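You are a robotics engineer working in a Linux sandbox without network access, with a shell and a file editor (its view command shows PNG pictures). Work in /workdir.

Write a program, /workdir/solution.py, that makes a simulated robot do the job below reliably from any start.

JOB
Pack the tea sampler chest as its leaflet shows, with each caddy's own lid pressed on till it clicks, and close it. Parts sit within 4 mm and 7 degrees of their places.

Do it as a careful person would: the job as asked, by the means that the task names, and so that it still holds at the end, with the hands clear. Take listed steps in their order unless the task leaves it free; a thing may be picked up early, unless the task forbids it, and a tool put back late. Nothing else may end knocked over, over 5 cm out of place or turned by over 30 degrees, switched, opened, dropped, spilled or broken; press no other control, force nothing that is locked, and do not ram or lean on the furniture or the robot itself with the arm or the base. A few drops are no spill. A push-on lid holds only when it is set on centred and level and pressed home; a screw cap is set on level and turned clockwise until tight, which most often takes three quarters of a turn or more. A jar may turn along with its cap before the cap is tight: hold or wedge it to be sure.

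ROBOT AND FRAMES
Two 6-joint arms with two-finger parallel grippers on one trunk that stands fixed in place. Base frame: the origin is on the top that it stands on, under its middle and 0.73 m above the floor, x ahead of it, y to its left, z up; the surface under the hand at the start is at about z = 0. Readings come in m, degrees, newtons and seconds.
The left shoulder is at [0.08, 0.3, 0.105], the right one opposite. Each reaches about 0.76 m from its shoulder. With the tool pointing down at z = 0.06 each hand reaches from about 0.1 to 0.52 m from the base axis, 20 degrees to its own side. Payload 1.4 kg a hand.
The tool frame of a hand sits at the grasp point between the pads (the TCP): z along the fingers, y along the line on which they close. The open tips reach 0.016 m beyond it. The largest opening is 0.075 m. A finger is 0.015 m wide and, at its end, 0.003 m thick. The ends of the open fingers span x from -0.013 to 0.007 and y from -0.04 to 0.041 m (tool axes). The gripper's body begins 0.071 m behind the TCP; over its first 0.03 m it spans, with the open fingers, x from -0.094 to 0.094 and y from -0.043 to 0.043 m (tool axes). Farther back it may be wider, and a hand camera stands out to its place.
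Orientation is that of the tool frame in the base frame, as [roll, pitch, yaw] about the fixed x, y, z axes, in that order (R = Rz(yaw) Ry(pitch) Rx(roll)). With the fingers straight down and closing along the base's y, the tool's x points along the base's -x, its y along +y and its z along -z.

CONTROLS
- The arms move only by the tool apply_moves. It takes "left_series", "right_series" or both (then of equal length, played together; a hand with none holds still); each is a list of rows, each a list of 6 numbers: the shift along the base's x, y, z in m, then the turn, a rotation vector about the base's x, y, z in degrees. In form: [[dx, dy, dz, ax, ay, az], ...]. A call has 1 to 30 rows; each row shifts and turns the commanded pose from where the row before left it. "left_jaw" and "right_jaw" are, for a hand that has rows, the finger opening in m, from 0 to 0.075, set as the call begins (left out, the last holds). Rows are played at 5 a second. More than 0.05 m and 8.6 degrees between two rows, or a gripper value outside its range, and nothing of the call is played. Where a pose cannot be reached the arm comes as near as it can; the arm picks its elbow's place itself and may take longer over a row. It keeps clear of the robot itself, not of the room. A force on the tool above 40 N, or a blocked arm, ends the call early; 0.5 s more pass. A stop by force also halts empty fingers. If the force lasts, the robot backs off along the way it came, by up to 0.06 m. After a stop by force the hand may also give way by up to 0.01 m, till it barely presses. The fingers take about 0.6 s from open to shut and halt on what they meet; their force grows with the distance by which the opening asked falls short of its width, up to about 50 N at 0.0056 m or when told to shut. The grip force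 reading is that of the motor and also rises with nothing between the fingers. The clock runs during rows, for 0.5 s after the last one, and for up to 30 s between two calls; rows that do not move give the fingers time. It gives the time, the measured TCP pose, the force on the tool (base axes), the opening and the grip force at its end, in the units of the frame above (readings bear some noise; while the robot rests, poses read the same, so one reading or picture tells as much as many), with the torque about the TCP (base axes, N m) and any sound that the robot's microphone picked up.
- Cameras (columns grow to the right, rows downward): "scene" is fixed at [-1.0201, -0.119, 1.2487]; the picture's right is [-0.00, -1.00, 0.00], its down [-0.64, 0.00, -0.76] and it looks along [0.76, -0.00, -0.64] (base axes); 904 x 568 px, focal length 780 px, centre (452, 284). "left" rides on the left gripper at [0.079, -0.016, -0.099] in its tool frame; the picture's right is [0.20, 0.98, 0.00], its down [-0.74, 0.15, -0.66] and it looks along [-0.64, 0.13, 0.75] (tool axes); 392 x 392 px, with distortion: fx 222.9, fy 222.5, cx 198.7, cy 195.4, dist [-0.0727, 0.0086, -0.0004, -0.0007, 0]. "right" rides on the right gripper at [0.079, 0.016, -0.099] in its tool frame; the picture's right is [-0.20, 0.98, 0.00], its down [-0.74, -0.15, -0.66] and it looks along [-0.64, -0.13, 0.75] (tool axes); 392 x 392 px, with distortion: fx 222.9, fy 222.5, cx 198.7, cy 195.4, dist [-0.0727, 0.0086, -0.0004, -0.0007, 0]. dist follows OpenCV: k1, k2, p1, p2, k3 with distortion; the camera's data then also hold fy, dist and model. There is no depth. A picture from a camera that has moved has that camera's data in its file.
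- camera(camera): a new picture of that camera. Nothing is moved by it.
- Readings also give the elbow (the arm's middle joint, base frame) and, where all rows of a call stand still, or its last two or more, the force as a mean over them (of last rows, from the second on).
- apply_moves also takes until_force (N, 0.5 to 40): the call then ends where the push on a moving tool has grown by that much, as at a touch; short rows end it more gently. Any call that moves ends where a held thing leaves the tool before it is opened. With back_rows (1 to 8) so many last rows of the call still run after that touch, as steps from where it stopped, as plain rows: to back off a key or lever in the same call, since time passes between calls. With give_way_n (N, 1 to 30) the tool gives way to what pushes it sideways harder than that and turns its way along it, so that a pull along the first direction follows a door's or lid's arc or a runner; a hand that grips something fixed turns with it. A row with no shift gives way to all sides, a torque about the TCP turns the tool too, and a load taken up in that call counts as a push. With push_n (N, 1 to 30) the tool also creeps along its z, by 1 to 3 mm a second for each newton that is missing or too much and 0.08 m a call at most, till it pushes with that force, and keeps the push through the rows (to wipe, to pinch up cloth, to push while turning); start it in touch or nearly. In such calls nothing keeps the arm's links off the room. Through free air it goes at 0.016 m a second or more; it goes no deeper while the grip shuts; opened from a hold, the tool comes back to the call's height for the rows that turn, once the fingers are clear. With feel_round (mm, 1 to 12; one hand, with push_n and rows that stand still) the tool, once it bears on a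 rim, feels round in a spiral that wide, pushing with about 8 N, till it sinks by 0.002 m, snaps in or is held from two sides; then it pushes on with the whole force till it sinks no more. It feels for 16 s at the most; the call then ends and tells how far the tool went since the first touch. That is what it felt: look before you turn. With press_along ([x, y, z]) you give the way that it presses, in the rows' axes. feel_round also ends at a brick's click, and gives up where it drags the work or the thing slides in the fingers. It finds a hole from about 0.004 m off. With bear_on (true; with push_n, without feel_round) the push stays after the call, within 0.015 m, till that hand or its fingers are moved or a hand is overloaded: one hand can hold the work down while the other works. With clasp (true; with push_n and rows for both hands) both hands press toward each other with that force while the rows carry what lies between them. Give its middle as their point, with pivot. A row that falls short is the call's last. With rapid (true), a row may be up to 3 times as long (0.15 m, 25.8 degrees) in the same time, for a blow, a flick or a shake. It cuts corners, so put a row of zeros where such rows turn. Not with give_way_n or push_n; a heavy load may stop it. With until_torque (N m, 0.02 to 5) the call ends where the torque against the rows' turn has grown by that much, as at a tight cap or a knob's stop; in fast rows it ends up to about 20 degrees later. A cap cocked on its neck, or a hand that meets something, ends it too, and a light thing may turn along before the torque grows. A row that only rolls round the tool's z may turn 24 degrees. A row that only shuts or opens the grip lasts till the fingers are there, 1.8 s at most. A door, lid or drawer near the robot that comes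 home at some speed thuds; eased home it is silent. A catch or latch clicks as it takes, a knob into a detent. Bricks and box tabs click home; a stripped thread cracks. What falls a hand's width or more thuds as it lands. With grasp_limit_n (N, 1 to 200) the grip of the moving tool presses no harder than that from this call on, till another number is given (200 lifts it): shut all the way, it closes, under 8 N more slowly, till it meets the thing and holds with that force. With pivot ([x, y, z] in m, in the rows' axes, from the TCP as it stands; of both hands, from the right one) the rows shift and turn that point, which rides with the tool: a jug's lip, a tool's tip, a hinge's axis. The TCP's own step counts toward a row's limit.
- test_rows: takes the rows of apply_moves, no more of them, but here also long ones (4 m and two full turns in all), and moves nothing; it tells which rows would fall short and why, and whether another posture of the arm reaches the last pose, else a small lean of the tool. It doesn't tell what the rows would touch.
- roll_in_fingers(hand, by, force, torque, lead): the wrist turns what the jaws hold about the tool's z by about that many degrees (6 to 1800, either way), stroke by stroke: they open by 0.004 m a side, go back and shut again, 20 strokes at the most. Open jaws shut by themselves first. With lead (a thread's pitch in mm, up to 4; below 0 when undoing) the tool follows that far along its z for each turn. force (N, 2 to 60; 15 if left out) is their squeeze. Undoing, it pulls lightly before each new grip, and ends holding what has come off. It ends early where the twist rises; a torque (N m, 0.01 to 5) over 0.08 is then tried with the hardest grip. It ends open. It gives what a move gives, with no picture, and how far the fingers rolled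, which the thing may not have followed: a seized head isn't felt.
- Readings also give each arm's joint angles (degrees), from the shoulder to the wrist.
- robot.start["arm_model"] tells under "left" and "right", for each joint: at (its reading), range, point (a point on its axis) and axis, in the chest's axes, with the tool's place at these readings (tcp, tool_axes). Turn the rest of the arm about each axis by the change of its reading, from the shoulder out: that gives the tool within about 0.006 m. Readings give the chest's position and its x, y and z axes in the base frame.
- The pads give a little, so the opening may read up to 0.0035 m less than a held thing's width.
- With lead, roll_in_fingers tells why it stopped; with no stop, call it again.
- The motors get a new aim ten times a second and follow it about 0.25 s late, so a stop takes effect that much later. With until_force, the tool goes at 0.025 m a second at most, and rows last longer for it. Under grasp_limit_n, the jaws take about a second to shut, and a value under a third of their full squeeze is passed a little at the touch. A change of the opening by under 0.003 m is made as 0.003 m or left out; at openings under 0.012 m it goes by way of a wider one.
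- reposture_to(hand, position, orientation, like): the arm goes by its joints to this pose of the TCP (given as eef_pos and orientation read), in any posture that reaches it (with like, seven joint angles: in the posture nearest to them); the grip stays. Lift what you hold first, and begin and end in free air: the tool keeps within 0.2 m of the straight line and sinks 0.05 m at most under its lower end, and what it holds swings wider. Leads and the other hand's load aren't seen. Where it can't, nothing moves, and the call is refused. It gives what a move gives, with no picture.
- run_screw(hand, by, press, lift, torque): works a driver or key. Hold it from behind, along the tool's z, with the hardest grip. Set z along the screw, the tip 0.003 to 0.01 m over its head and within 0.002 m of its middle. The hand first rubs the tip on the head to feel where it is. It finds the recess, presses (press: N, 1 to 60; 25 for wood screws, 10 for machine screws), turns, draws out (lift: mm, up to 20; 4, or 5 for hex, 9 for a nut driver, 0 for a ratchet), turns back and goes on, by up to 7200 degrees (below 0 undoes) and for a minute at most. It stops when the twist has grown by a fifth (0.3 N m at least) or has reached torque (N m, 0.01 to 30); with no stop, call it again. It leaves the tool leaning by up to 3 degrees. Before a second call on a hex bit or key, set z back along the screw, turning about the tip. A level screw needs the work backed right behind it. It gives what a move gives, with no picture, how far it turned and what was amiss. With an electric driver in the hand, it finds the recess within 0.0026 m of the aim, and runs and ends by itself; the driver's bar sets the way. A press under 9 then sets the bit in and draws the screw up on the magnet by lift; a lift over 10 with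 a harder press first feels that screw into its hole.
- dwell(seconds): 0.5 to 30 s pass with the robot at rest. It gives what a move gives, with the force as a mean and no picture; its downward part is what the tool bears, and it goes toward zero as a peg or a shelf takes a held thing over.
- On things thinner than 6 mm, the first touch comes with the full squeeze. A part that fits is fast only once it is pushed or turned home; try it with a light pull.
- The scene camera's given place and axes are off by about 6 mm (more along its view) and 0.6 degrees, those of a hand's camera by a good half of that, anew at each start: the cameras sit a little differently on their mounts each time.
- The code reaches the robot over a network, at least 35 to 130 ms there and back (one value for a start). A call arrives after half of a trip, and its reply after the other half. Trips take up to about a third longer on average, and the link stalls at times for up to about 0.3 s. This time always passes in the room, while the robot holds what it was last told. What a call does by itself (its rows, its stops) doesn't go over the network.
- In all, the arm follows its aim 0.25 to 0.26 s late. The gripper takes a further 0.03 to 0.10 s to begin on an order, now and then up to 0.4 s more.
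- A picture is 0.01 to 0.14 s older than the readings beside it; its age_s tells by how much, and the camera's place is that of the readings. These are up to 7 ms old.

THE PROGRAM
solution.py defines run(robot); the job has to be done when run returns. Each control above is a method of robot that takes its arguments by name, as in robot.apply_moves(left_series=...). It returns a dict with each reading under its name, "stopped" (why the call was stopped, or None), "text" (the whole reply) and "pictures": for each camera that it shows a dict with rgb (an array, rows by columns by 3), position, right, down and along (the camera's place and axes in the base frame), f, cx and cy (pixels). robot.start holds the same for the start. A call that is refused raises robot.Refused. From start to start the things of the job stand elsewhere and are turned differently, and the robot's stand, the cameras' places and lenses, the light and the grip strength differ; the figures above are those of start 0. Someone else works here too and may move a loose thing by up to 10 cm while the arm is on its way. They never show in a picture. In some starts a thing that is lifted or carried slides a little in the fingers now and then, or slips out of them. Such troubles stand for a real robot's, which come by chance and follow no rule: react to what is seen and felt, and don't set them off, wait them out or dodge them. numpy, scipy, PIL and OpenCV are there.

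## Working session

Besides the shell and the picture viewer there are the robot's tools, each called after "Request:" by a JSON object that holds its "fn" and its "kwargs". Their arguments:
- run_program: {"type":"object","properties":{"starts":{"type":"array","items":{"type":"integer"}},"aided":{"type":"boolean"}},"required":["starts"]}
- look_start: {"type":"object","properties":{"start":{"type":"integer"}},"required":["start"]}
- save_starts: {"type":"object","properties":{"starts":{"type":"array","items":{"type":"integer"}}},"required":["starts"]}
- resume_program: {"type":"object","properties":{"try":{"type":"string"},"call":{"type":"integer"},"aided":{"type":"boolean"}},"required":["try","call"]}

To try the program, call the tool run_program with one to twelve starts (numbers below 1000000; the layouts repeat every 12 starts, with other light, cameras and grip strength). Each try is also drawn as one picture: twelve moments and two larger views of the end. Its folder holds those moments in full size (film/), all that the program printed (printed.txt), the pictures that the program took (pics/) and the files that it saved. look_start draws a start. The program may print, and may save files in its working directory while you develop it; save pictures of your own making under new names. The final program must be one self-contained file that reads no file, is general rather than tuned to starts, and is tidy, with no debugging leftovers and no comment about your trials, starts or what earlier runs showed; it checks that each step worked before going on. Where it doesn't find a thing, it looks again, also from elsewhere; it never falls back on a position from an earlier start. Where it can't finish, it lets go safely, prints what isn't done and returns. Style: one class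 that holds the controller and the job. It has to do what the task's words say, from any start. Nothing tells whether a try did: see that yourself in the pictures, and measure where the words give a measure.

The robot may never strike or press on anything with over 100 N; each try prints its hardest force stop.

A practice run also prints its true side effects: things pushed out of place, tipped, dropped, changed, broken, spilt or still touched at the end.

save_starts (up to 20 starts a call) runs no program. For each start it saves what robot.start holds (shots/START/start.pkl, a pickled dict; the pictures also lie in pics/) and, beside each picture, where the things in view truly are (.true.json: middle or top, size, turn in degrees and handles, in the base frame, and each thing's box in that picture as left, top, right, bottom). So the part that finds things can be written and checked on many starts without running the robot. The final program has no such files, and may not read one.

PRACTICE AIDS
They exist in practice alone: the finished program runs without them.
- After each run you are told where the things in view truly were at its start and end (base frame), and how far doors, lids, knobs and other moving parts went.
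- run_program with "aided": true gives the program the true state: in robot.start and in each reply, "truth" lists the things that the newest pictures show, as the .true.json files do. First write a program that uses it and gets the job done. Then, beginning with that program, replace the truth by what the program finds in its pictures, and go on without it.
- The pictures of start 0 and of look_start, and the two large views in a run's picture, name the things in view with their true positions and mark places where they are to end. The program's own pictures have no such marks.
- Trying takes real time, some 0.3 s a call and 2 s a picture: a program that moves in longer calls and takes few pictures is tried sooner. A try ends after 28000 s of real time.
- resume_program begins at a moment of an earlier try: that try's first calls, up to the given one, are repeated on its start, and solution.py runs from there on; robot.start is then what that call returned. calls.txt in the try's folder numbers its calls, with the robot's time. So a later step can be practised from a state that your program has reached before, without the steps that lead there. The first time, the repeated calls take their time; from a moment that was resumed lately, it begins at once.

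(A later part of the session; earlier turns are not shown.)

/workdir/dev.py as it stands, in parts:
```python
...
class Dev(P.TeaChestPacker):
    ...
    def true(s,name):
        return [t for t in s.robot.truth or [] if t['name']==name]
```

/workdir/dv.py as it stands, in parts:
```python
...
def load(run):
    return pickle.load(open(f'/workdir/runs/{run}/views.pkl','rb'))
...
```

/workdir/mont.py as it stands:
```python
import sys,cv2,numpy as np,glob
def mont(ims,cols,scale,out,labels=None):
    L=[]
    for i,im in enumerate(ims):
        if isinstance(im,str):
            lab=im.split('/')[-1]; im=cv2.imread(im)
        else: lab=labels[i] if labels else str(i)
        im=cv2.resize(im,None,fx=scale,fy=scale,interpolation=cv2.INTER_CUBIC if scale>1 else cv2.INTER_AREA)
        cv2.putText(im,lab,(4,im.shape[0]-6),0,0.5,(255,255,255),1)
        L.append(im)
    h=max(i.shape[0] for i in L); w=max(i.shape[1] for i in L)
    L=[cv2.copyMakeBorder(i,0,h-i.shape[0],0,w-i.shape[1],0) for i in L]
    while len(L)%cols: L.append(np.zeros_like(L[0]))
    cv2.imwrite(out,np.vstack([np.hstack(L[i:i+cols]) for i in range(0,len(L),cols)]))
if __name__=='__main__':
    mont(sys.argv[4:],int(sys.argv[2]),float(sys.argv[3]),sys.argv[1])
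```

```bash
cd /workdir && cat dev.py && cat dv.py && cat solution.py
```

```text
# dev harness: records views, counts calls, checkpoints for resume
import sys,pickle,time,os,copy,traceback,numpy as np,cv2
sys.path.insert(0,'/workdir')
import packer as P
from packer import *
np.set_printoptions(precision=2,suppress=True,linewidth=170)
class Tap:
    def __init__(s,robot): s.r=robot; s.start=robot.start; s.Refused=robot.Refused; s.n=0; s.truth=robot.start.get('truth'); s.log=[]; s.t=0
    def __getattr__(s,name):
        f=getattr(s.r,name)
        def g(**k):
            s.n+=1; r=f(**k); s.truth=r.get('truth') or s.truth; s.t=r.get('t',s.t)
            if 'pictures' in r and r['pictures']: s.pic=r['pictures']
            s.log.append((s.n,name,k,{a:b for a,b in r.items() if a not in('pictures','truth')}))
            if r.get('stopped') or any('hand' in a or 'sound' in a for a in r): print('  #%d'%s.n,r.get('stopped'),{a:b for a,b in r.items() if 'hand' in a or 'sound' in a})
            return r
        return g
def snapshot(p):
    ids={id(t):i for i,t in enumerate(p.things)}
    ref=lambda o:None if o is None else o.side if hasattr(o,'joints') else ids[id(o)]
    return dict(state=p.state.copy(),cov=p.covariance.copy(),
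      things=[{**{k:copy.deepcopy(v) for k,v in vars(t).items() if k not in('shape','parent','home')},'parent':ref(t.parent)} for t in p.things],
      arms={s:{**{k:copy.deepcopy(v) for k,v in vars(a).items() if k!='held'},'held':ref(a.held)} for s,a in p.arms.items()},
      extra={k:copy.deepcopy(v) for k,v in vars(p).items() if k in('posts','table')})
def restore(p,d):
    ref=lambda o:None if o is None else p.arms[o] if isinstance(o,str) else p.things[o]
    p.state,p.covariance=d['state'].copy(),d['cov'].astype(float)
    for t,e in zip(p.things,d['things']): vars(t).update(copy.deepcopy(e)); t.parent=ref(e['parent'])
    for s,e in d['arms'].items(): vars(p.arms[s]).update(copy.deepcopy(e)); p.arms[s].held=ref(e['held'])
    vars(p).update(copy.deepcopy(d['extra']))
class Dev(P.TeaChestPacker):
    def __init__(s,robot):
        s.views=[]; s.marks={}; super().__init__(Tap(robot)); s.t0=time.time()
    def take_picture(s,arm):
        d=snapshot(s); d['cov']=d['cov'].astype(np.float32) if False else d['cov']; v=super().take_picture(arm)
        s.views.append(dict(n=s.robot.n,side=arm.side,snap=d,pic=s.robot.pic[arm.side],truth=s.robot.truth,by=[f.name for f in traceback.extract_stack()[-5:-1]])); v.index=len(s.views)-1
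        return v
    def mark(s,name):
        s.marks[name]=(s.robot.n,snapshot(s)); print('== %s call %d t %.0f real %.0f'%(name,s.robot.n,s.robot.t,time.time()-s.t0))
    def resume(s,run,name):
        n,d=pickle.load(open(f'/workdir/runs/{run}/marks.pkl','rb'))[name]; restore(s,d); s.robot.n=n
    def save(s):
        pickle.dump(s.views,open('views.pkl','wb')); pickle.dump(s.marks,open('marks.pkl','wb')); pickle.dump(s.robot.log,open('log.pkl','wb'))
    def true(s,name):
        return [t for t in s.robot.truth or [] if t['name']==name]
# dev helpers: offline packer, overlays, dimension fits
import pickle,numpy as np,cv2,importlib,copy
import packer as P
from packer import *
from mont import mont
np.set_printoptions(precision=2,suppress=True,linewidth=170)
class Fake:
    def __init__(s,start): s.start=start; s.pic=None
    def camera(s,camera): return {'pictures':{camera:s.pic}}
def offline(start=5):
    return P.TeaChestPacker(Fake(pickle.load(open(f'/workdir/shots/{start%12}/start.pkl','rb'))))
def show(p,arm,joints,play,gap,pic):
    arm.joints,arm.play,arm.gap=joints,play,gap; p.robot.pic=pic
    v=p.take_picture(arm); v.raw=pic['rgb']; return v
def overlay(p,v,items,scale=2,crop=None,gamma=.8):
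    """items: (thing,pose or None)"""
    im=cv2.resize((255*(v.raw[:,:,::-1]/255.)**gamma).astype(np.uint8),None,fx=scale,fy=scale,interpolation=cv2.INTER_CUBIC)
    cols=[(0,255,0),(255,255,0),(0,255,0),(255,0,255),(255,255,255)]
    for t,M in items:
        if M is None: M=p.seen_from(v.arm,t)
        pts,_,_,cu=p.visible_edges(v,t,M,p.obstacles(v,t))
        for u,c in zip((p.project(v,pts)+.5)*scale-.5,cu): cv2.circle(im,(int(u[0]*16),int(u[1]*16)),12,cols[c],-1,cv2.LINE_AA,4)
    if crop:
        t,M=items[0]
        if M is None: M=p.seen_from(v.arm,t)
        c=(p.project(v,p.carry(M,[[0,0,t.shape.size[2]*.6 if hasattr(t.shape,'size') else 0]]))[0]*scale).astype(int); r=int(crop*scale)
        c=np.clip(c,0,im.shape[0]); im=cv2.copyMakeBorder(im,r,r,r,r,0)[c[1]:c[1]+2*r,c[0]:c[0]+2*r]
    return im
def tthing(p,name):
    w=name.split()
    if name=='sampler chest': return p.chest
    if name=='glazed chest lid': return p.cover
    if name=='long divider': return p.dividers[0]
    if name=='short divider': return p.dividers[1]
    if name.endswith('caddy lid'): return p.lids[w[0]]
    if name.endswith('caddy'): return p.caddies[w[1]]
def tpose(p,t): return p.flat(*t['centre'][:2],t['foot_top_z'][0],t['yaw']*DEG)
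def cov(p,arm,t): return p.uncertainty(arm,t)
def load(run):
    return pickle.load(open(f'/workdir/runs/{run}/views.pkl','rb'))
def replay(p,V,full=False):
    e=V['snap']['arms'][V['side']]
    if full:
        import dev; dev.restore(p,V['snap'])
    return show(p,p.arms[V['side']],e['joints'],e['play'],e['gap'],V['pic'])
def mk(p,t,gap=None):
    if t.kind=='jaws': return p.jaws_shape(gap)
    if t.kind=='divider': return p.divider_shape(P.D['dl'] if 'long' in t.name else P.D['ds'])
    return getattr(p,t.kind+'_shape')()
def adj(M):
    R=M[:3,:3]; x,y,z=M[:3,3]; K=np.array([[0,-z,y],[z,0,-x],[-y,x,0]]); return np.block([[R,K@R],[np.zeros((3,3)),R]])
def dimfit(p,obs,free,reaches=(5,4,3,2,2,2),camsd=(.5,.12),thingsd=(10,10,.3,.2,.2,10)):
    """obs: list of (view,cam pose,thing). Things' bases are changed."""
    views=list({id(v):v for v,_,_ in obs}.values()); things=list({id(t):t for _,_,t in obs}.values())
    vi={id(v):i for i,v in enumerate(views)}; ti={id(t):i for i,t in enumerate(things)}
    nd=len(free); n=nd+6*len(views)+6*len(things); x=np.zeros(n)
    pr=np.r_[np.full(nd,1/9.),np.tile(1/np.square(np.repeat(camsd,3)*MM_DEG),len(views)),np.tile(1/np.square(np.array(thingsd)*MM_DEG),len(things))]
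    W={id(t):p.frame(t) for t in things}; OB={(id(v),id(t)):o for v,_,t in obs for o in [v.obst[id(t)]]}
    for R in reaches:
        A=np.diag(pr); b=-pr*x; b[:nd]=0; res=[]
        for v,C,t in obs:
            sv=slice(nd+6*vi[id(v)],nd+6*vi[id(v)]+6); st=slice(nd+6*len(views)+6*ti[id(t)],nd+6*len(views)+6*ti[id(t)]+6)
            M=p.motion(x[sv])@inv(C)@W[id(t)]@p.motion(x[st]); ob=OB[id(v),id(t)]
            t.shape=mk(p,t,v.gap); off,rows,w=p.find_edges(v,t,M,ob,R)
            if len(off)==0: continue
            p0=p.visible_edges(v,t,M,ob)[0]; J=np.zeros((len(off),n)); ok=True
            for k,name in enumerate(free):
                P.D[name]+=1e-4; t.shape=mk(p,t,v.gap); p1=p.visible_edges(v,t,M,ob)[0]; P.D[name]-=1e-4
                if len(p1)!=len(p0): ok=False; break
                J[:,k]=(((p1-p0)@M[:3,:3])*rows[:,:3]).sum(1)/1e-4
            if not ok: continue
            J[:,sv]=rows@adj(inv(M)); J[:,st]=rows; w=w/(1+(off/(.25*R))**2)/(.25*R)**2/4
            A+=J.T@(J*w[:,None]); b+=J.T@(w*off); res.append(off[w>0])
        d=np.linalg.solve(A,b); x+=d
        for k,name in enumerate(free): P.D[name]+=d[k]
    sd=np.sqrt(np.diag(inv(A)))
    print({k:(round(float(P.D[k]),2),round(float(s),2)) for k,s in zip(free,sd)},'mad',np.median(abs(np.concatenate(res))).round(2))
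    out=[]
    for v,C,t in obs:
        i=nd+6*vi[id(v)]; j=nd+6*len(views)+6*ti[id(t)]; t.shape=mk(p,t,v.gap); out.append((v,t,p.motion(x[i:i+6])@inv(C)@W[id(t)]@p.motion(x[j:j+6])))
    return out

def truths(V):
    T={}
    for v in V:
        for t in v['truth'] or []:
            k=t['name']
            if k=='short divider' and any(o['name']==k and abs(np.subtract(o['centre'],t['centre'])).max()>.01 for o in T.values() if o is T.get(k)): k+='2'
            T.setdefault(k,t)
    return T
def errors(p,T,G=np.eye(4)):
    """estimated minus true, in the thing's frame; G: true->est"""
    out={}
    for t in p.things:
        if t.base is None: continue
        c=[x for x in T.values() if tthing(p,x['name']) is not None and tthing(p,x['name']).name==t.name]
        if not c: continue
        E=p.frame(t); M=min((G@tpose(p,x) for x in c),key=lambda M:norm(M[:2,3]-E[:2,3]))
        out[t.name+('2' if t is p.dividers[2] else '')]=p.vector(inv(p.nearest_turn(t,M,E))@E)/MM_DEG
    return out
import sys; sys.path.insert(0,'/workdir')
from dev import *
def run(robot):
    p=Dev(robot); a,l=p.right,p.left
    try:
        chest=[t for t in robot.start['truth'] if t['name']=='sampler chest'][0]['centre']
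        p.take_picture(l); p.travel(l,p.post(l,0,.14,.125)); p.travel(l,p.post(l,-20,.13,.12))
        p.take_picture(a)
        for az,r,z in ((-20,.18,.14),(20,.18,.14),(60,.17,.14),(60,.31,.14),(35,.33,.14),(10,.35,.14),(-15,.35,.14),(-38,.33,.14)):
            p.travel(a,p.post(a,az,r,z)); p.take_picture(a)
        d=np.array(chest[:2])-a.foot; az=np.arctan2(d[1],d[0])
        for turn,z in ((-85,.12),(0,.14),(85,.12)):
            p.travel(a,p.leaned(a,p.hand_pose([*chest[:2],z],az+turn*DEG))); p.take_picture(a)
        p.travel(a,p.post(a,-20,.2,.13))
        for az,r,z in ((20,.17,.13),(60,.17,.14),(55,.3,.14)):
            p.travel(l,p.post(l,az,r,z)); p.take_picture(l)
        p.mark('end')
    finally: p.save()
```

```bash
cd /workdir && sed -n 255,525p packer.py
```

```text
                return False
        arm.command = last
        return True

    def follow(self, arm, path, touching=False, **options):
        """Leads the joints along a path, with the lead that their friction needs."""
        commands, last = [], arm.joints
        for joints in path:
            moving = np.abs(joints - last) > 0.03 * DEG
            arm.heading = np.where(moving, np.sign(joints - last), arm.heading)
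            last = np.where(moving, joints, last)
            commands.append(np.clip(joints + arm.bias + arm.heading * DEAD_BAND,
                                    LOWER - 2 * DEG, UPPER + 2 * DEG))
        done = self.play_rows(arm, commands, **options)
        if done and not touching:
            lag = commands[-1] - arm.joints - arm.heading * DEAD_BAND
            arm.bias += 0.6 * np.clip(lag - arm.bias, -DEG, DEG)
        return done

    def line(self, arm, start, goal, pace=0.02):
        """The joints along a straight line between two poses, by pace metres a row."""
        step = self.difference(goal, start)
        count = int(max(norm(step[:3]) / pace, norm(step[3:]) / (5 * DEG))) + 2
        shares = (1 - np.cos(np.pi * np.arange(1, count + 1) / count)) / 2
        return [self.solve(arm, self.pose(self.motion(step * share)[:3, :3] @ start[:3, :3],
                                          start[:3, 3] + step[:3] * share)) for share in shares]

    def swing(self, arm, start, goal):
        """The joints on an even turn between two poses, which takes the tool round the arm's foot."""
        first, last = self.solve(arm, start), self.solve(arm, goal)
        count = int(max(norm(goal[:3, 3] - start[:3, 3]) / 0.03, abs(last - first).max() / (6 * DEG))) + 2
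        shares = np.arange(1, count + 1) / count
        return [first + (last - first) * share for share in (shares + (1 - np.cos(np.pi * shares)) / 2) / 2]

    def move(self, arm, goal, pace=0.02, **options):
        return self.follow(arm, self.line(arm, self.tool(arm), goal, pace), **options)

    def leaned(self, arm, pose):
        """The pose, with the fingers pointed away from the arm's foot as far as the joints need."""
        outward = pose[:2, 3] - arm.foot
        axis = np.array([outward[1], -outward[0], 0]) / norm(outward)
        choices = [self.pose(cv2.Rodrigues(axis * lean * DEG)[0] @ pose[:3, :3], pose[:3, 3])
                   for lean in range(0, 64, 3)]
        return max(choices, key=lambda choice: min(self.margin(arm, choice), 2 * DEG))

    def raised(self, pose, height):
        return self.flat(z=height) @ pose

    def travel(self, arm, goal):
        """Takes the tool up, over all things, and down to a pose."""
        start, path = self.tool(arm), []
        height = TRAVEL_HEIGHT
        first, last = (self.leaned(arm, self.raised(pose, height - pose[2, 3])) if pose[2, 3] < height - 0.005
                       else pose for pose in (start, goal))
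        path += self.line(arm, start, first) if first is not start else []
        path += self.swing(arm, first, last)
        path += self.line(arm, last, goal) if last is not goal else []
        return self.follow(arm, path)

    def post(self, arm, azimuth, radius, height, turn=0):
        """A pose over the table, by its direction (degrees, to the arm's inner side) from the foot."""
        azimuth, turn = arm.sign * azimuth * DEG, arm.sign * turn * DEG
        place = arm.foot + radius * np.array([np.cos(azimuth), np.sin(azimuth)])
        return self.leaned(arm, self.hand_pose([*place, height], azimuth + turn))

    def set_jaw(self, arm, opening, force=200):
        self.take_readings(self.robot.apply_moves(**{
            arm.side + '_series': [[0.0] * 6] * 3, arm.side + '_jaw': opening, 'grasp_limit_n': force}))

    # ------------------------------------------------------------------ shapes

    @staticmethod
    def edge(start, end, out, cue, rounding=None, spacing=3.5):
        """Sample points along an edge, as rows: point, tangent, outward side, rounding, cue.

        An edge with a rounding, even of zero, counts only where it is part of the outline.
        """
        start, span = np.array(start, float), np.subtract(end, start)
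        count = max(1, round(norm(span) / spacing - 0.7))
        rest = np.r_[span / norm(span), out / norm(out), -1 if rounding is None else rounding * MM, cue]
        points = start + np.outer(np.arange(1, count + 1) / (count + 1), span)
        return np.c_[points * MM, np.tile(rest, (count, 1))]

    def arc(self, radius, height, out, cue, rounding=None):
        """A quarter of a level circle; out gives the radial and the upward part."""
        rows = []
        for angle in np.arange(5, 90, 10) * DEG:
            radial, along = self.turn(2, angle).T[:2]
            point = radius * radial + [0, 0, height]
            rows.append(self.edge(point - along, point + along, out[0] * radial + [0, 0, out[1]],
                                  cue, rounding))
        return np.vstack(rows)

    def block(self, x, y, bottom, top, cue, rounding=0.0):
        """A quarter of the outline of an upright block with these half widths."""
        x, y, bottom, top = x - rounding, y - rounding, bottom + rounding, top - rounding
        rows = [self.edge((x, y, bottom), (x, y, top), (1, 1, 0), cue, rounding)]
        for z, up in ((bottom, -1), (top, 1)):
            rows += [self.edge((0, y, z), (x, y, z), (0, 1, up), cue, rounding),
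                     self.edge((x, 0, z), (x, y, z), (1, 0, up), cue, rounding)]
        return np.vstack(rows)

    @staticmethod
    def solid(points):
        """The planes that bound the hull of these points."""
        return np.unique(ConvexHull(np.multiply(points, MM)).equations.round(7), axis=0)

    def shape(self, edges, boxes, drums=()):
        """A thing that is symmetric in x and y, from the edges and boxes of one quarter."""
        flips = [(x, y) for x in (1, -1) for y in (1, -1)]
        edges = np.vstack([np.vstack(edges) * ([x, y, 1] * 3 + [1, 1]) for x, y in flips])
        corners = {frozenset((x * i, y * j, k) for i in (x0 or -x1, x1) for j in (y0 or -y1, y1) for k in z)
                   for x0, x1, y0, y1, *z in boxes for x, y in flips}
        hulls = [sorted(points) for points in corners]
        hulls += [[(radius * np.cos(angle), radius * np.sin(angle), k)
                   for angle in np.arange(12) * np.pi / 6 for k in z] for radius, *z in drums]
        return SimpleNamespace(edges=edges, solids=[self.solid(points) for points in hulls],
                               hulls=[np.vstack(hulls) * MM], size=np.vstack(hulls).max(0) * MM)

    def chest_shape(self):
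        """A dark box with a pale liner, whose slots take the dividers."""
        x, y, top, rim, floor, slot = D['lx'], D['ly'], 40, D['rim'], D['floor'], D['slot']
        in_x, in_y = x - D['t'], y - D['t']
        edges = [self.block(85, 59.5, 0, rim, DARK),
                 self.edge((x, slot, top), (x, in_y, top), (1, 0, 0), PALE),
                 self.edge((in_x, slot, top), (in_x, in_y, top), (-1, 0, 0), PALE),
                 self.edge((in_x, slot, floor), (in_x, in_y, floor), (0, 0, -1), PALE, spacing=7),
                 self.edge((in_x, slot, floor), (in_x, slot, top), (0, -1, 0), PALE),
                 self.edge((in_x, slot, top), (x, slot, top), (0, -1, 0), PALE)]
        for first, last, side in ((0, 25.5 - slot, 1), (in_x, 25.5 + slot, -1)):
            edges += [self.edge((first, y, top), (last, y, top), (0, 1, 0), PALE),
                      self.edge((first, in_y, top), (last, in_y, top), (0, -1, 0), PALE),
                      self.edge((first, in_y, floor), (last, in_y, floor), (0, 0, -1), PALE, spacing=7),
                      self.edge((last, in_y, floor), (last, in_y, top), (side, 0, 0), PALE),
                      self.edge((last, in_y, top), (last, y, top), (side, 0, 0), PALE)]
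        return self.shape(edges, [(x, 85, 0, 59.5, 0, rim), (0, 85, y, 59.5, 0, rim),
                                  (0, 85, 0, 59.5, 0, floor), (in_x, x, slot, y, floor, top),
                                  (0, 25.5 - slot, in_y, y, floor, top),
                                  (25.5 + slot, x, in_y, y, floor, top)])

    def divider_shape(self, x):
        """A board on edge with this half length; the long one has two notches in its top."""
        y, top, notch = D['dt'], D['dh'], D['notch']
        spans = [(0, x)] if x < 60 else [(0, 25.5 - notch), (x, 25.5 + notch)]
        edges = [self.edge((x, -y, top), (x, y, top), (1, 0, 0), PALE, spacing=1.5)]
        for first, last in spans:
            edges += [self.edge((first, y, top), (last, y, top), (0, 1, 0), PALE, spacing=2.5),
                      self.edge((last, -y, top), (last, y, top), (last - first, 0, 0), PALE, spacing=1.5)]
        edges += [self.edge((x, y, 0), (x, y, top), (1, 1, 0), STEP, 0),
                  self.edge((notch, y, 0), (x, y, 0), (0, 1, -1), STEP, 0, spacing=5)]
        return self.shape(edges, [(0, x, 0, y, 0, top)])

    def caddy_shape(self):
        """A square tin with a framed label on each side and a round neck."""
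        half, body, frame, low, high = D['cw'], D['ch'], D['lw'], D['l0'], D['l1']
        label = np.vstack([self.edge((half, frame, low), (half, frame, high), (0, 1, 0), LINE),
                           self.edge((half, 0, low), (half, frame, low), (0, 0, -1), LINE),
                           self.edge((half, 0, high), (half, frame, high), (0, 0, 1), LINE)])
        edges = [self.block(half, half, 0, body, PAINT, D['cr']), self.arc(D['fr'], D['nh'], (1, 0), STEP),
                 label, label[:, [1, 0, 2, 4, 3, 5, 7, 6, 8, 9, 10]]]
        return self.shape(edges, [(0, half, 0, frame + 1, low - 1, high + 1), (0, frame + 1, 0, half, low - 1, high + 1),
                                  (0, half - 1.5, 0, half - 1.5, 1.5, body - 1)], [(D['nr'], body - 1, D['nh'])])

    def lid_shape(self):
        """A round cap with a thin ring on its top."""
        radius, top, rounding = D['cap'], D['caph'], D['capr']
        edges = [self.arc(radius - rounding, top - rounding, (1, 1), PAINT, rounding),
                 self.arc(radius, 0, (1, -1), PAINT, 0), self.arc(D['ring'], top, (1, 0), LINE),
                 self.edge((0, 0, 0), (0, 0, top), (1, 1, 0), PAINT, radius)]
        return self.shape(edges, [], [(radius - 0.5, 0, top)])

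    def cover_shape(self):
        """A dark frame with two windows and a handle on the bar between them."""
        x, y, top, in_x, in_y, bar, wall = D['vx'], D['vy'], D['vh'], D['wx'], D['wy'], D['bar'], D['vw']
        edges = [self.block(x, y, 0, top, DARK),
                 self.edge((0, in_y, top), (in_x, in_y, top), (0, -1, 0), STEP),
                 self.edge((0, bar, top), (in_x, bar, top), (0, 1, 0), STEP),
                 self.edge((in_x, bar, top), (in_x, in_y, top), (-1, 0, 0), STEP),
                 self.block(D['hx'], D['hy'], top, D['hh'], STEP, 1.0)]
        return self.shape(edges, [(0, x, 0, y, 0, top), (0, D['hx'] - 0.5, 0, D['hy'] - 0.5, top, D['hh'] - 0.5)])

    def jaws_shape(self, gap):
        """The two fingers and the gripper's body in the tool frame."""
        y, tip = gap / MM / 2 + D['fg'], D['fz']
        inner_tip, inner_root = (-D['f0'], y, tip - 3), (-D['f0'] - 53 * D['fs'], y + D['fi'], tip - 56)
        outer_tip, outer_bend = (D['f1'], y + D['ft'], tip - 2), (D['fn'], y + D['fo'], -11.5)
        edges = np.vstack([self.edge(inner_tip, inner_root, (-1, -1, 1), DARK, spacing=2),
                           self.edge(outer_tip, outer_bend, (0, 1, 0), DARK, spacing=1.5),
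                           self.edge((D['f1'], y, tip), (D['f1'], y + D['ft'], tip), (0, 0, 1), DARK, spacing=1),
                           self.edge((-D['f0'], y, tip), (D['f1'], y, tip), (0, -1, 1), DARK, spacing=2)])
        finger = np.array([inner_tip, inner_root, outer_tip, outer_bend, (-5.5, y, tip), (5.5, y, tip),
                           (5.5, y, -46), (-8.7, y + 36, -46), (-47, y + 36, -46)])
        body = [(x, side, z) for x in (-60, 8) for side in (-94, 94) for z in (-110, -62)]
        return SimpleNamespace(edges=np.vstack([edges, edges * ([1, -1, 1] * 3 + [1, 1])]),
                               hulls=[finger * MM, finger * [1, -1, 1] * MM],
                               solids=[self.solid(points) for points in (finger, finger * [1, -1, 1], body)])

    # ------------------------------------------------------------------ what is known

    def add_unknowns(self, values, spread):
        slot = slice(len(self.state), len(self.state) + len(values))
        self.state = np.r_[self.state, values]
        self.covariance = np.pad(self.covariance, (0, len(values)))
        self.covariance[slot, slot] = np.diag(np.square(spread))
        return slot

    def add_thing(self, name, kind, shape, colour='black'):
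        tint = np.log(PAINTS[colour] / TABLE)
        thing = SimpleNamespace(name=name, kind=kind, shape=shape, colour=colour, parent=None, base=None,
                                rest=5 * MM if kind == 'divider' else 0.0,
                                tint=tint - 0.7 * tint.mean(), slot=self.add_unknowns(np.zeros(6), np.zeros(6)))
        self.things.append(thing)
        return thing

    def frame(self, owner, state=None):
        """The pose of a thing or of an arm's tool; that of the table for None."""
        state = self.state if state is None else state
        if owner is None:
            return np.eye(4)
        if hasattr(owner, 'joints'):
            return self.tool(owner, calibration=state[owner.slot])
        return self.frame(owner.parent, state) @ owner.base @ self.motion(state[owner.slot])

    def attach(self, thing, parent, base, spread):
        """Notes that a thing has this pose on a parent, give or take spread (mm and degrees)."""
        thing.parent, thing.base = parent, base
        self.state[thing.slot] = self.covariance[thing.slot] = self.covariance[:, thing.slot] = 0
        self.loosen(thing, spread)

    def loosen(self, thing, spread):
        self.covariance[thing.slot, thing.slot] += self.variance(spread)

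    @staticmethod
    def variance(spread):
        return np.diag(np.square(spread * MM_DEG))

    def camera_pose(self, arm, state=None):
        state = self.state if state is None else state
        return self.frame(arm, state) @ self.mount(arm, state[arm.slot])

    def seen_from(self, arm, thing, state=None):
        """A thing's pose in the frame of an arm's camera."""
        return inv(self.camera_pose(arm, state)) @ self.frame(thing, state)

    def sensitivity(self, arm, thing, state):
        """How a thing's pose before the camera changes with each unknown."""
        result, here = np.zeros((6, len(state))), inv(self.seen_from(arm, thing, state))
        indices, owner = set(np.r_[arm.slot]), thing
        while owner is not None:
            indices.update(np.r_[owner.slot])
            owner = getattr(owner, 'parent', None)
        for index in indices:
            changed = state.copy()
            changed[index] += 1e-5
            step = here @ self.seen_from(arm, thing, changed) / 1e-5
            result[:, index] = np.r_[step[:3, 3], step[2, 1], step[0, 2], step[1, 0]]
        return result

    def absorb(self, arm, thing, fit):
        """Updates all unknowns by a fitted pose, as an iterated Kalman filter."""
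        state = self.state
        for _ in range(3):
            rows = self.sensitivity(arm, thing, state)
            miss = self.vector(inv(self.seen_from(arm, thing, state)) @ fit.pose) + rows @ (state - self.state)
            shared = self.covariance @ rows.T
            weight = inv(np.eye(6) + fit.information @ (rows @ shared + self.variance(KINDS[thing.kind].error)))
            state = self.state + shared @ weight @ (fit.information @ miss - fit.slope)
            if norm(miss[3:]) < DEG and norm(miss[:3]) < 4 * MM:
                break
        self.state = state
        self.covariance -= shared @ weight @ fit.information @ shared.T
```

View /workdir/start0/pics/000_scene.png

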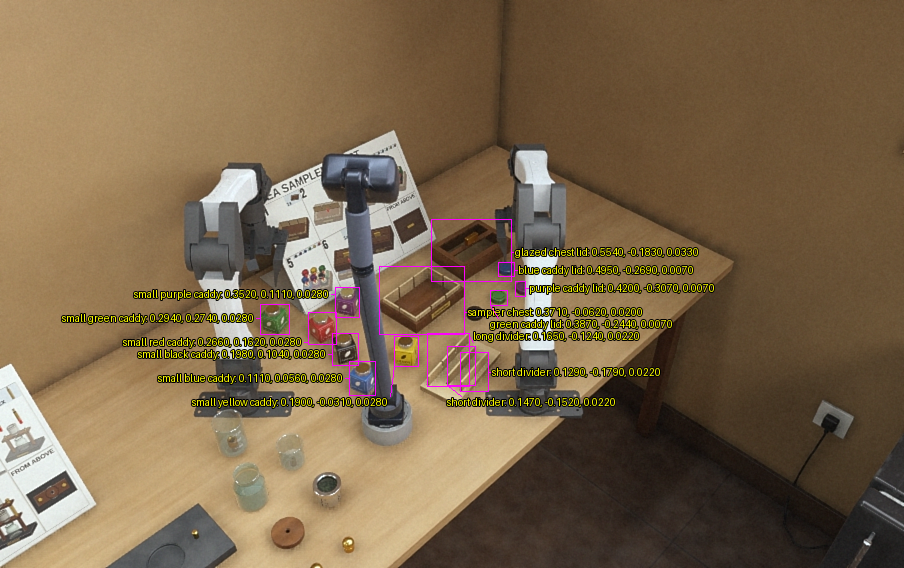

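```bash
cd /workdir && sed -n 525,545p packer.py; ls pics v runs shots/3 shots/3/pics | head -120; python -c "
import json
d=json.load(open('shots/3/pics/000_scene.true.json'))
print(type(d)); 
for t in (d if isinstance(d,list) else d['things']): print(t)
" | head -30 | cut -c1-300
```

```text
        self.covariance -= shared @ weight @ fit.information @ shared.T
        self.covariance = (self.covariance + self.covariance.T) / 2

    # ------------------------------------------------------------------ pictures

    def take_picture(self, arm):
        picture = self.robot.camera(camera=arm.side)['pictures'][arm.side]
        kept = 0.9 * np.exp(-norm(arm.joints - arm.last_look) / (25 * DEG))
        arm.last_look, local = arm.joints, slice(arm.slot.stop - 6, arm.slot.stop)
        self.state[local] *= kept
        self.covariance[local] *= kept
        self.covariance[:, local] *= kept
        self.covariance[local, local] += (1 - kept**2) * np.diag(CALIBRATION_SPREAD[-6:]**2)
        arm = SimpleNamespace(**vars(arm))
        jaws = SimpleNamespace(kind='jaws', shape=self.jaws_shape(arm.gap), tint=np.ones(3),
                               parent=arm, base=np.eye(4), slot=self.nothing)
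        return SimpleNamespace(arm=arm, jaws=jaws, lens=picture['dist'], surfaces=None,
                               rgb=cv2.GaussianBlur(picture['rgb'].astype(np.float32), (0, 0), 0.6),
                               focal=np.array([picture['f'], picture['fy']]),
                               centre=np.array([picture['cx'], picture['cy']]) - 0.5)

pics:

runs:
002_start1
003_start1
004_start1
004_start2
004_start6
005_start1
006_start5
007_start5
008_start12
008_start13
008_start14
008_start15
008_start16
008_start17
008_start18
008_start19
008_start20
008_start21
008_start22
008_start23

shots/3:
pics
start.pkl

shots/3/pics:
000_left.json
000_left.png
000_left.true.json
000_right.json
000_right.png
000_right.true.json
000_scene.json
000_scene.png
000_scene.true.json

v:
a.png
b.png
cal12.pkl
cal13.pkl
cal14.pkl
cal15.pkl
cal16.pkl
cal17.pkl
cal18.pkl
cal19.pkl
cal20.pkl
cal21.pkl
cal22.pkl
cal23.pkl
leaf.png
rec.pkl
scenes0.png
scenes1.png
scenes2.png
<class 'dict'>
{'name': 'sampler chest', 'centre': [0.312, -0.278, 0.02], 'size': [0.17, 0.119, 0.04], 'yaw': -34.0, 'tilt': 0, 'foot_top_z': [0.0, 0.04], 'box': [426, 294, 490, 353]}
{'name': 'long divider', 'centre': [0.153, -0.137, 0.022], 'size': [0.156, 0.004, 0.034], 'yaw': -51.0, 'tilt': 0, 'foot_top_z': [0.005, 0.039], 'box': [409, 349, 446, 401]}
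{'name': 'short divider', 'centre': [0.102, -0.179, 0.022], 'size': [0.104, 0.004, 0.034], 'yaw': -51.0, 'tilt': 0, 'foot_top_z': [0.005, 0.039], 'box': [444, 363, 469, 403]}
{'name': 'short divider', 'centre': [0.127, -0.158, 0.022], 'size': [0.104, 0.004, 0.034], 'yaw': -51.0, 'tilt': 0, 'foot_top_z': [0.005, 0.039], 'box': [430, 359, 455, 399]}
{'name': 'small red caddy', 'centre': [0.251, 0.024, 0.028], 'size': [0.044, 0.044, 0.055], 'yaw': -50.0, 'tilt': 0, 'foot_top_z': [0.0, 0.055], 'box': [324, 351, 354, 384]}
{'name': 'small yellow caddy', 'centre': [0.283, -0.102, 0.028], 'size': [0.044, 0.044, 0.055], 'yaw': -56.0, 'tilt': 0, 'foot_top_z': [0.0, 0.055], 'box': [377, 329, 390, 354]}
{'name': 'small green caddy', 'centre': [0.187, 0.094, 0.028], 'size': [0.044, 0.044, 0.055], 'yaw': -25.0, 'tilt': 0, 'foot_top_z': [0.0, 0.055], 'box': [301, 376, 328, 410]}
{'name': 'small blue caddy', 'centre': [0.132, -0.012, 0.028], 'size': [0.044, 0.044, 0.055], 'yaw': -26.0, 'tilt': 0, 'foot_top_z': [0.0, 0.055], 'box': [361, 379, 384, 412]}
{'name': 'small purple caddy', 'centre': [0.329, -0.041, 0.028], 'size': [0.044, 0.044, 0.055], 'yaw': -64.0, 'tilt': 0, 'foot_top_z': [0.0, 0.055], 'box': [343, 324, 372, 356]}
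{'name': 'small black caddy', 'centre': [0.209, -0.062, 0.028], 'size': [0.044, 0.044, 0.055], 'yaw': -47.0, 'tilt': 0, 'foot_top_z': [0.0, 0.055], 'box': [371, 352, 387, 381]}
{'name': 'glazed chest lid', 'centre': [0.61, -0.311, 0.033], 'size': [0.17, 0.119, 0.066], 'yaw': -38.0, 'tilt': 0, 'foot_top_z': [0.0, 0.066], 'box': [392, 236, 454, 286]}
{'name': 'red caddy lid', 'centre': [0.353, -0.554, 0.007], 'size': [0.04, 0.04, 0.014], 'yaw': -38.0, 'tilt': 0, 'foot_top_z': [0.0, 0.014], 'box': [555, 286, 562, 298]}
{'name': 'yellow caddy lid', 'centre': [0.55, -0.501, 0.007], 'size': [0.04, 0.04, 0.014], 'yaw': -69.0, 'tilt': 0, 'foot_top_z': [0.0, 0.014], 'box': [492, 254, 507, 266]}
{'name': 'green caddy lid', 'centre': [0.253, -0.416, 0.007], 'size': [0.04, 0.04, 0.014], 'yaw': -64.0, 'tilt': 0, 'foot_top_z': [0.0, 0.014]}
{'name': 'blue caddy lid', 'centre': [0.489, -0.416, 0.007], 'size': [0.04, 0.04, 0.014], 'yaw': -46.0, 'tilt': 0, 'foot_top_z': [0.0, 0.014], 'box': [472, 271, 488, 284]}
{'name': 'purple caddy lid', 'centre': [0.448, -0.463, 0.007], 'size': [0.04, 0.04, 0.014], 'yaw': -69.0, 'tilt': 0, 'foot_top_z': [0.0, 0.014], 'box': [496, 275, 512, 288]}
```

```bash
cd /workdir && cat t19.py t20.py; cat mont.py
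```

```text
from dv import *
import time,sys
from multiprocessing import Pool
def one(s):
    V=load(f'008_start{s}'); p=offline(s); t0=time.time(); T=truths(V); rec=[]; txt=''
    v=replay(p,V[1]); p.track(v,v.jaws)
    for i in (7,6,10,11):
        v=replay(p,V[i]); (p.chest.base is not None and p.track(v,p.chest)) or p.search([v],p.chest)
    G=p.frame(p.chest)@inv(tpose(p,T['sampler chest']))
    vs=[replay(p,V[i]) for i in range(2,12)]
    for t in p.things[1:]:
        ok=p.search(vs,t)
        c=[G@tpose(p,x) for x in T.values() if tthing(p,x['name']) and tthing(p,x['name']).name==t.name]
        for i,v in enumerate(vs):
            C=p.camera_pose(v.arm)
            for f in v.fits: rec.append((t.kind,min([norm((C@f.pose)[:2,3]-M[:2,3])+(t.kind=='caddy')*abs(p.yaw_of(inv(p.nearest_turn(t,M,C@f.pose))@C@f.pose))*.03 for M in c]+[9]),round(f.evidence),round(float(f.share),2),s,i+2,t.name,f.pose,norm(f.pose[:3,3])))
    E=errors(p,T,G)
    bad={k:e[[0,1,5]].round(0).tolist() for k,e in E.items() if norm(e[:2])>8 or (abs(e[5])>4 and 'lid' not in k)}
    return f"{s} missing {[t.name for t in p.things if t.base is None]} bad {bad} {time.time()-t0:.0f}s",rec
if __name__=='__main__':
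    with Pool(2) as P_: R=P_.map(one,range(12,24))
    for r in R: print(r[0])
    rec=sum((r[1] for r in R),[]); pickle.dump(rec,open('v/rec.pkl','wb'))
    for k in ('divider','caddy','lid','cover'):
        g={}
        for r in rec:
            if r[0]==k and r[1]<.01 and r[3]>.5: g[r[4],r[6]]=max(g.get((r[4],r[6]),-999),r[2])
        b=[r for r in rec if r[0]==k and r[1]>.015 and r[1]<9 and r[3]>.5]
        print(k,'good',len(g),np.percentile(list(g.values()),[0,5,25,50,75]),'bad',len(b),[r[2:7] for r in sorted(b,key=lambda r:-r[2])[:6]])
from dv import *
import sys
def prep(s):
    V=load(f'008_start{s}'); p=offline(s); T=truths(V)
    v=replay(p,V[1]); p.track(v,v.jaws)
    for i in (7,6,10,11):
        v=replay(p,V[i]); (p.chest.base is not None and p.track(v,p.chest)) or p.search([v],p.chest)
    G=p.frame(p.chest)@inv(tpose(p,T['sampler chest'])); return V,p,T,G
if __name__=='__main__':
  ims=[]
  for s,i,name in ((13,8,'glazed chest lid'),(17,8,'glazed chest lid'),(20,4,'long divider'),(13,4,'short divider'),(14,5,'small black caddy'),(12,5,'small black caddy'),(15,5,'small blue caddy'),(19,5,'small green caddy')):
    V,p,T,G=prep(s); v=replay(p,V[i]); t=tthing(p,name); p.best_fit(v,t); pr=p.proposals(v,t)
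    M=inv(p.camera_pose(v.arm))@G@tpose(p,T[name]); f=p.fit_pose(v,t,M,p.variance(RESTING),(6,4,3,2,2))
    print(s,name,'true fit',round(f.evidence),round(f.share,2),'props',[(round(f.evidence),round(float(f.share),2),round(norm((f.pose-M)[:3,3])*1e3)) for f in v.fits][:10],[round(norm((q-G@tpose(p,T[name]))[:2,3])*1e3) for q in pr][::5 if t.kind=='caddy' else 1])
    ims.append(overlay(p,v,[(t,f.pose)],1)[:300]); pal=np.array(list(SURFACES.values()),np.uint8)[:,::-1]; p.surface(v,'wood'); ims.append(pal[v.surfaces][:300])
  mont(ims,4,1,'v/a.png')
import sys,cv2,numpy as np,glob
def mont(ims,cols,scale,out,labels=None):
    L=[]
    for i,im in enumerate(ims):
        if isinstance(im,str):
            lab=im.split('/')[-1]; im=cv2.imread(im)
        else: lab=labels[i] if labels else str(i)
        im=cv2.resize(im,None,fx=scale,fy=scale,interpolation=cv2.INTER_CUBIC if scale>1 else cv2.INTER_AREA)
        cv2.putText(im,lab,(4,im.shape[0]-6),0,0.5,(255,255,255),1)
        L.append(im)
    h=max(i.shape[0] for i in L); w=max(i.shape[1] for i in L)
    L=[cv2.copyMakeBorder(i,0,h-i.shape[0],0,w-i.shape[1],0) for i in L]
    while len(L)%cols: L.append(np.zeros_like(L[0]))
    cv2.imwrite(out,np.vstack([np.hstack(L[i:i+cols]) for i in range(0,len(L),cols)]))
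if __name__=='__main__':
    mont(sys.argv[4:],int(sys.argv[2]),float(sys.argv[3]),sys.argv[1])
```

View /workdir/v/leaf.png

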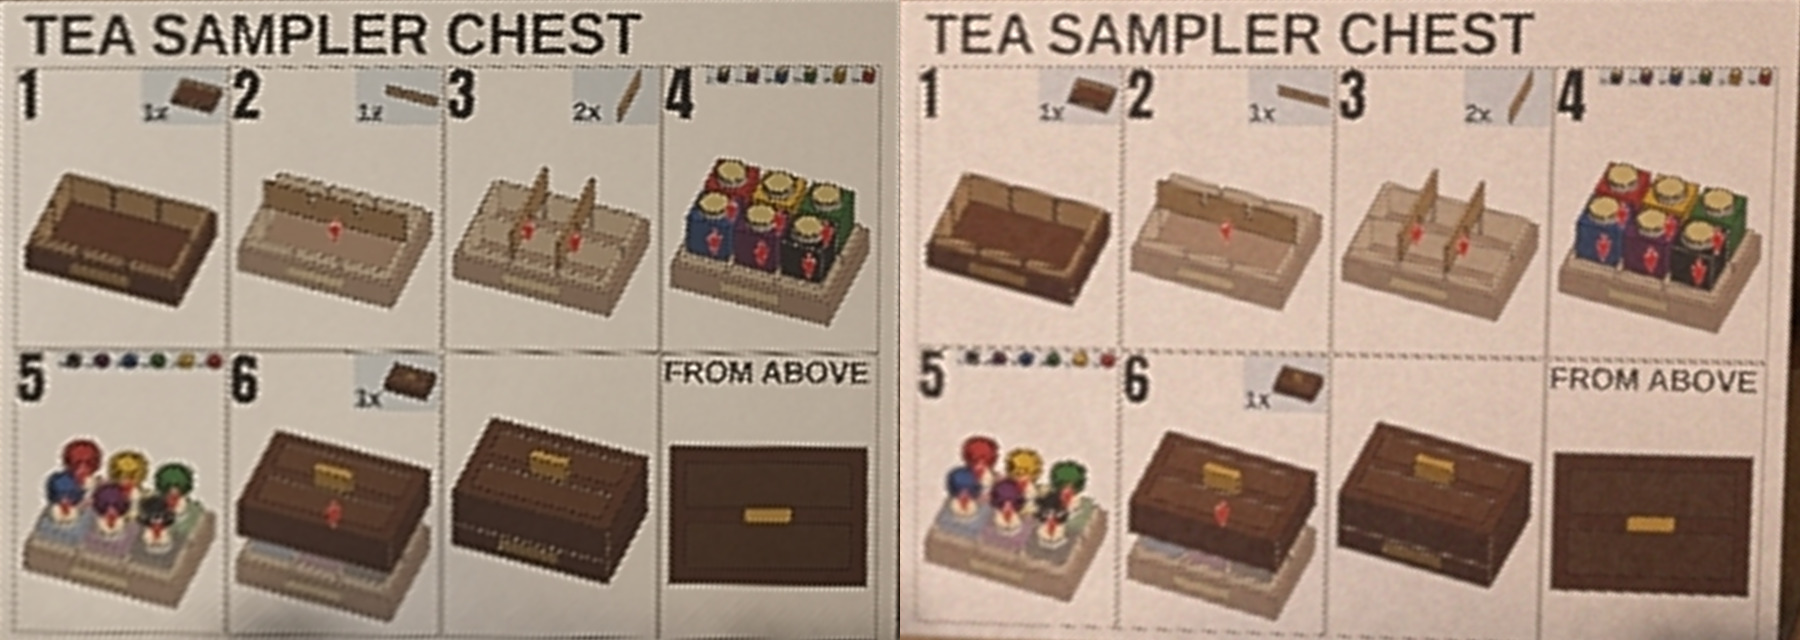

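```bash
cd /workdir && python -c "
import json
d=json.load(open('shots/3/pics/000_scene.true.json'))
print([k for k in d]); print({k:v for k,v in d.items() if k!='things'}); 
for t in d['things'][16:]: print(t)
" | cut -c1-400; python -c "
import pickle
L=pickle.load(open('runs/008_start12/log.pkl','rb'))
print(L[3][1],L[3][3])
print(L[0][3].keys())
"
```

```text
['time_s', 'things']
{'time_s': 0.0}
camera {'stopped': None, 'text': 'taken', 'taken': ''}
dict_keys(['stopped', 'text', 'taken'])
```

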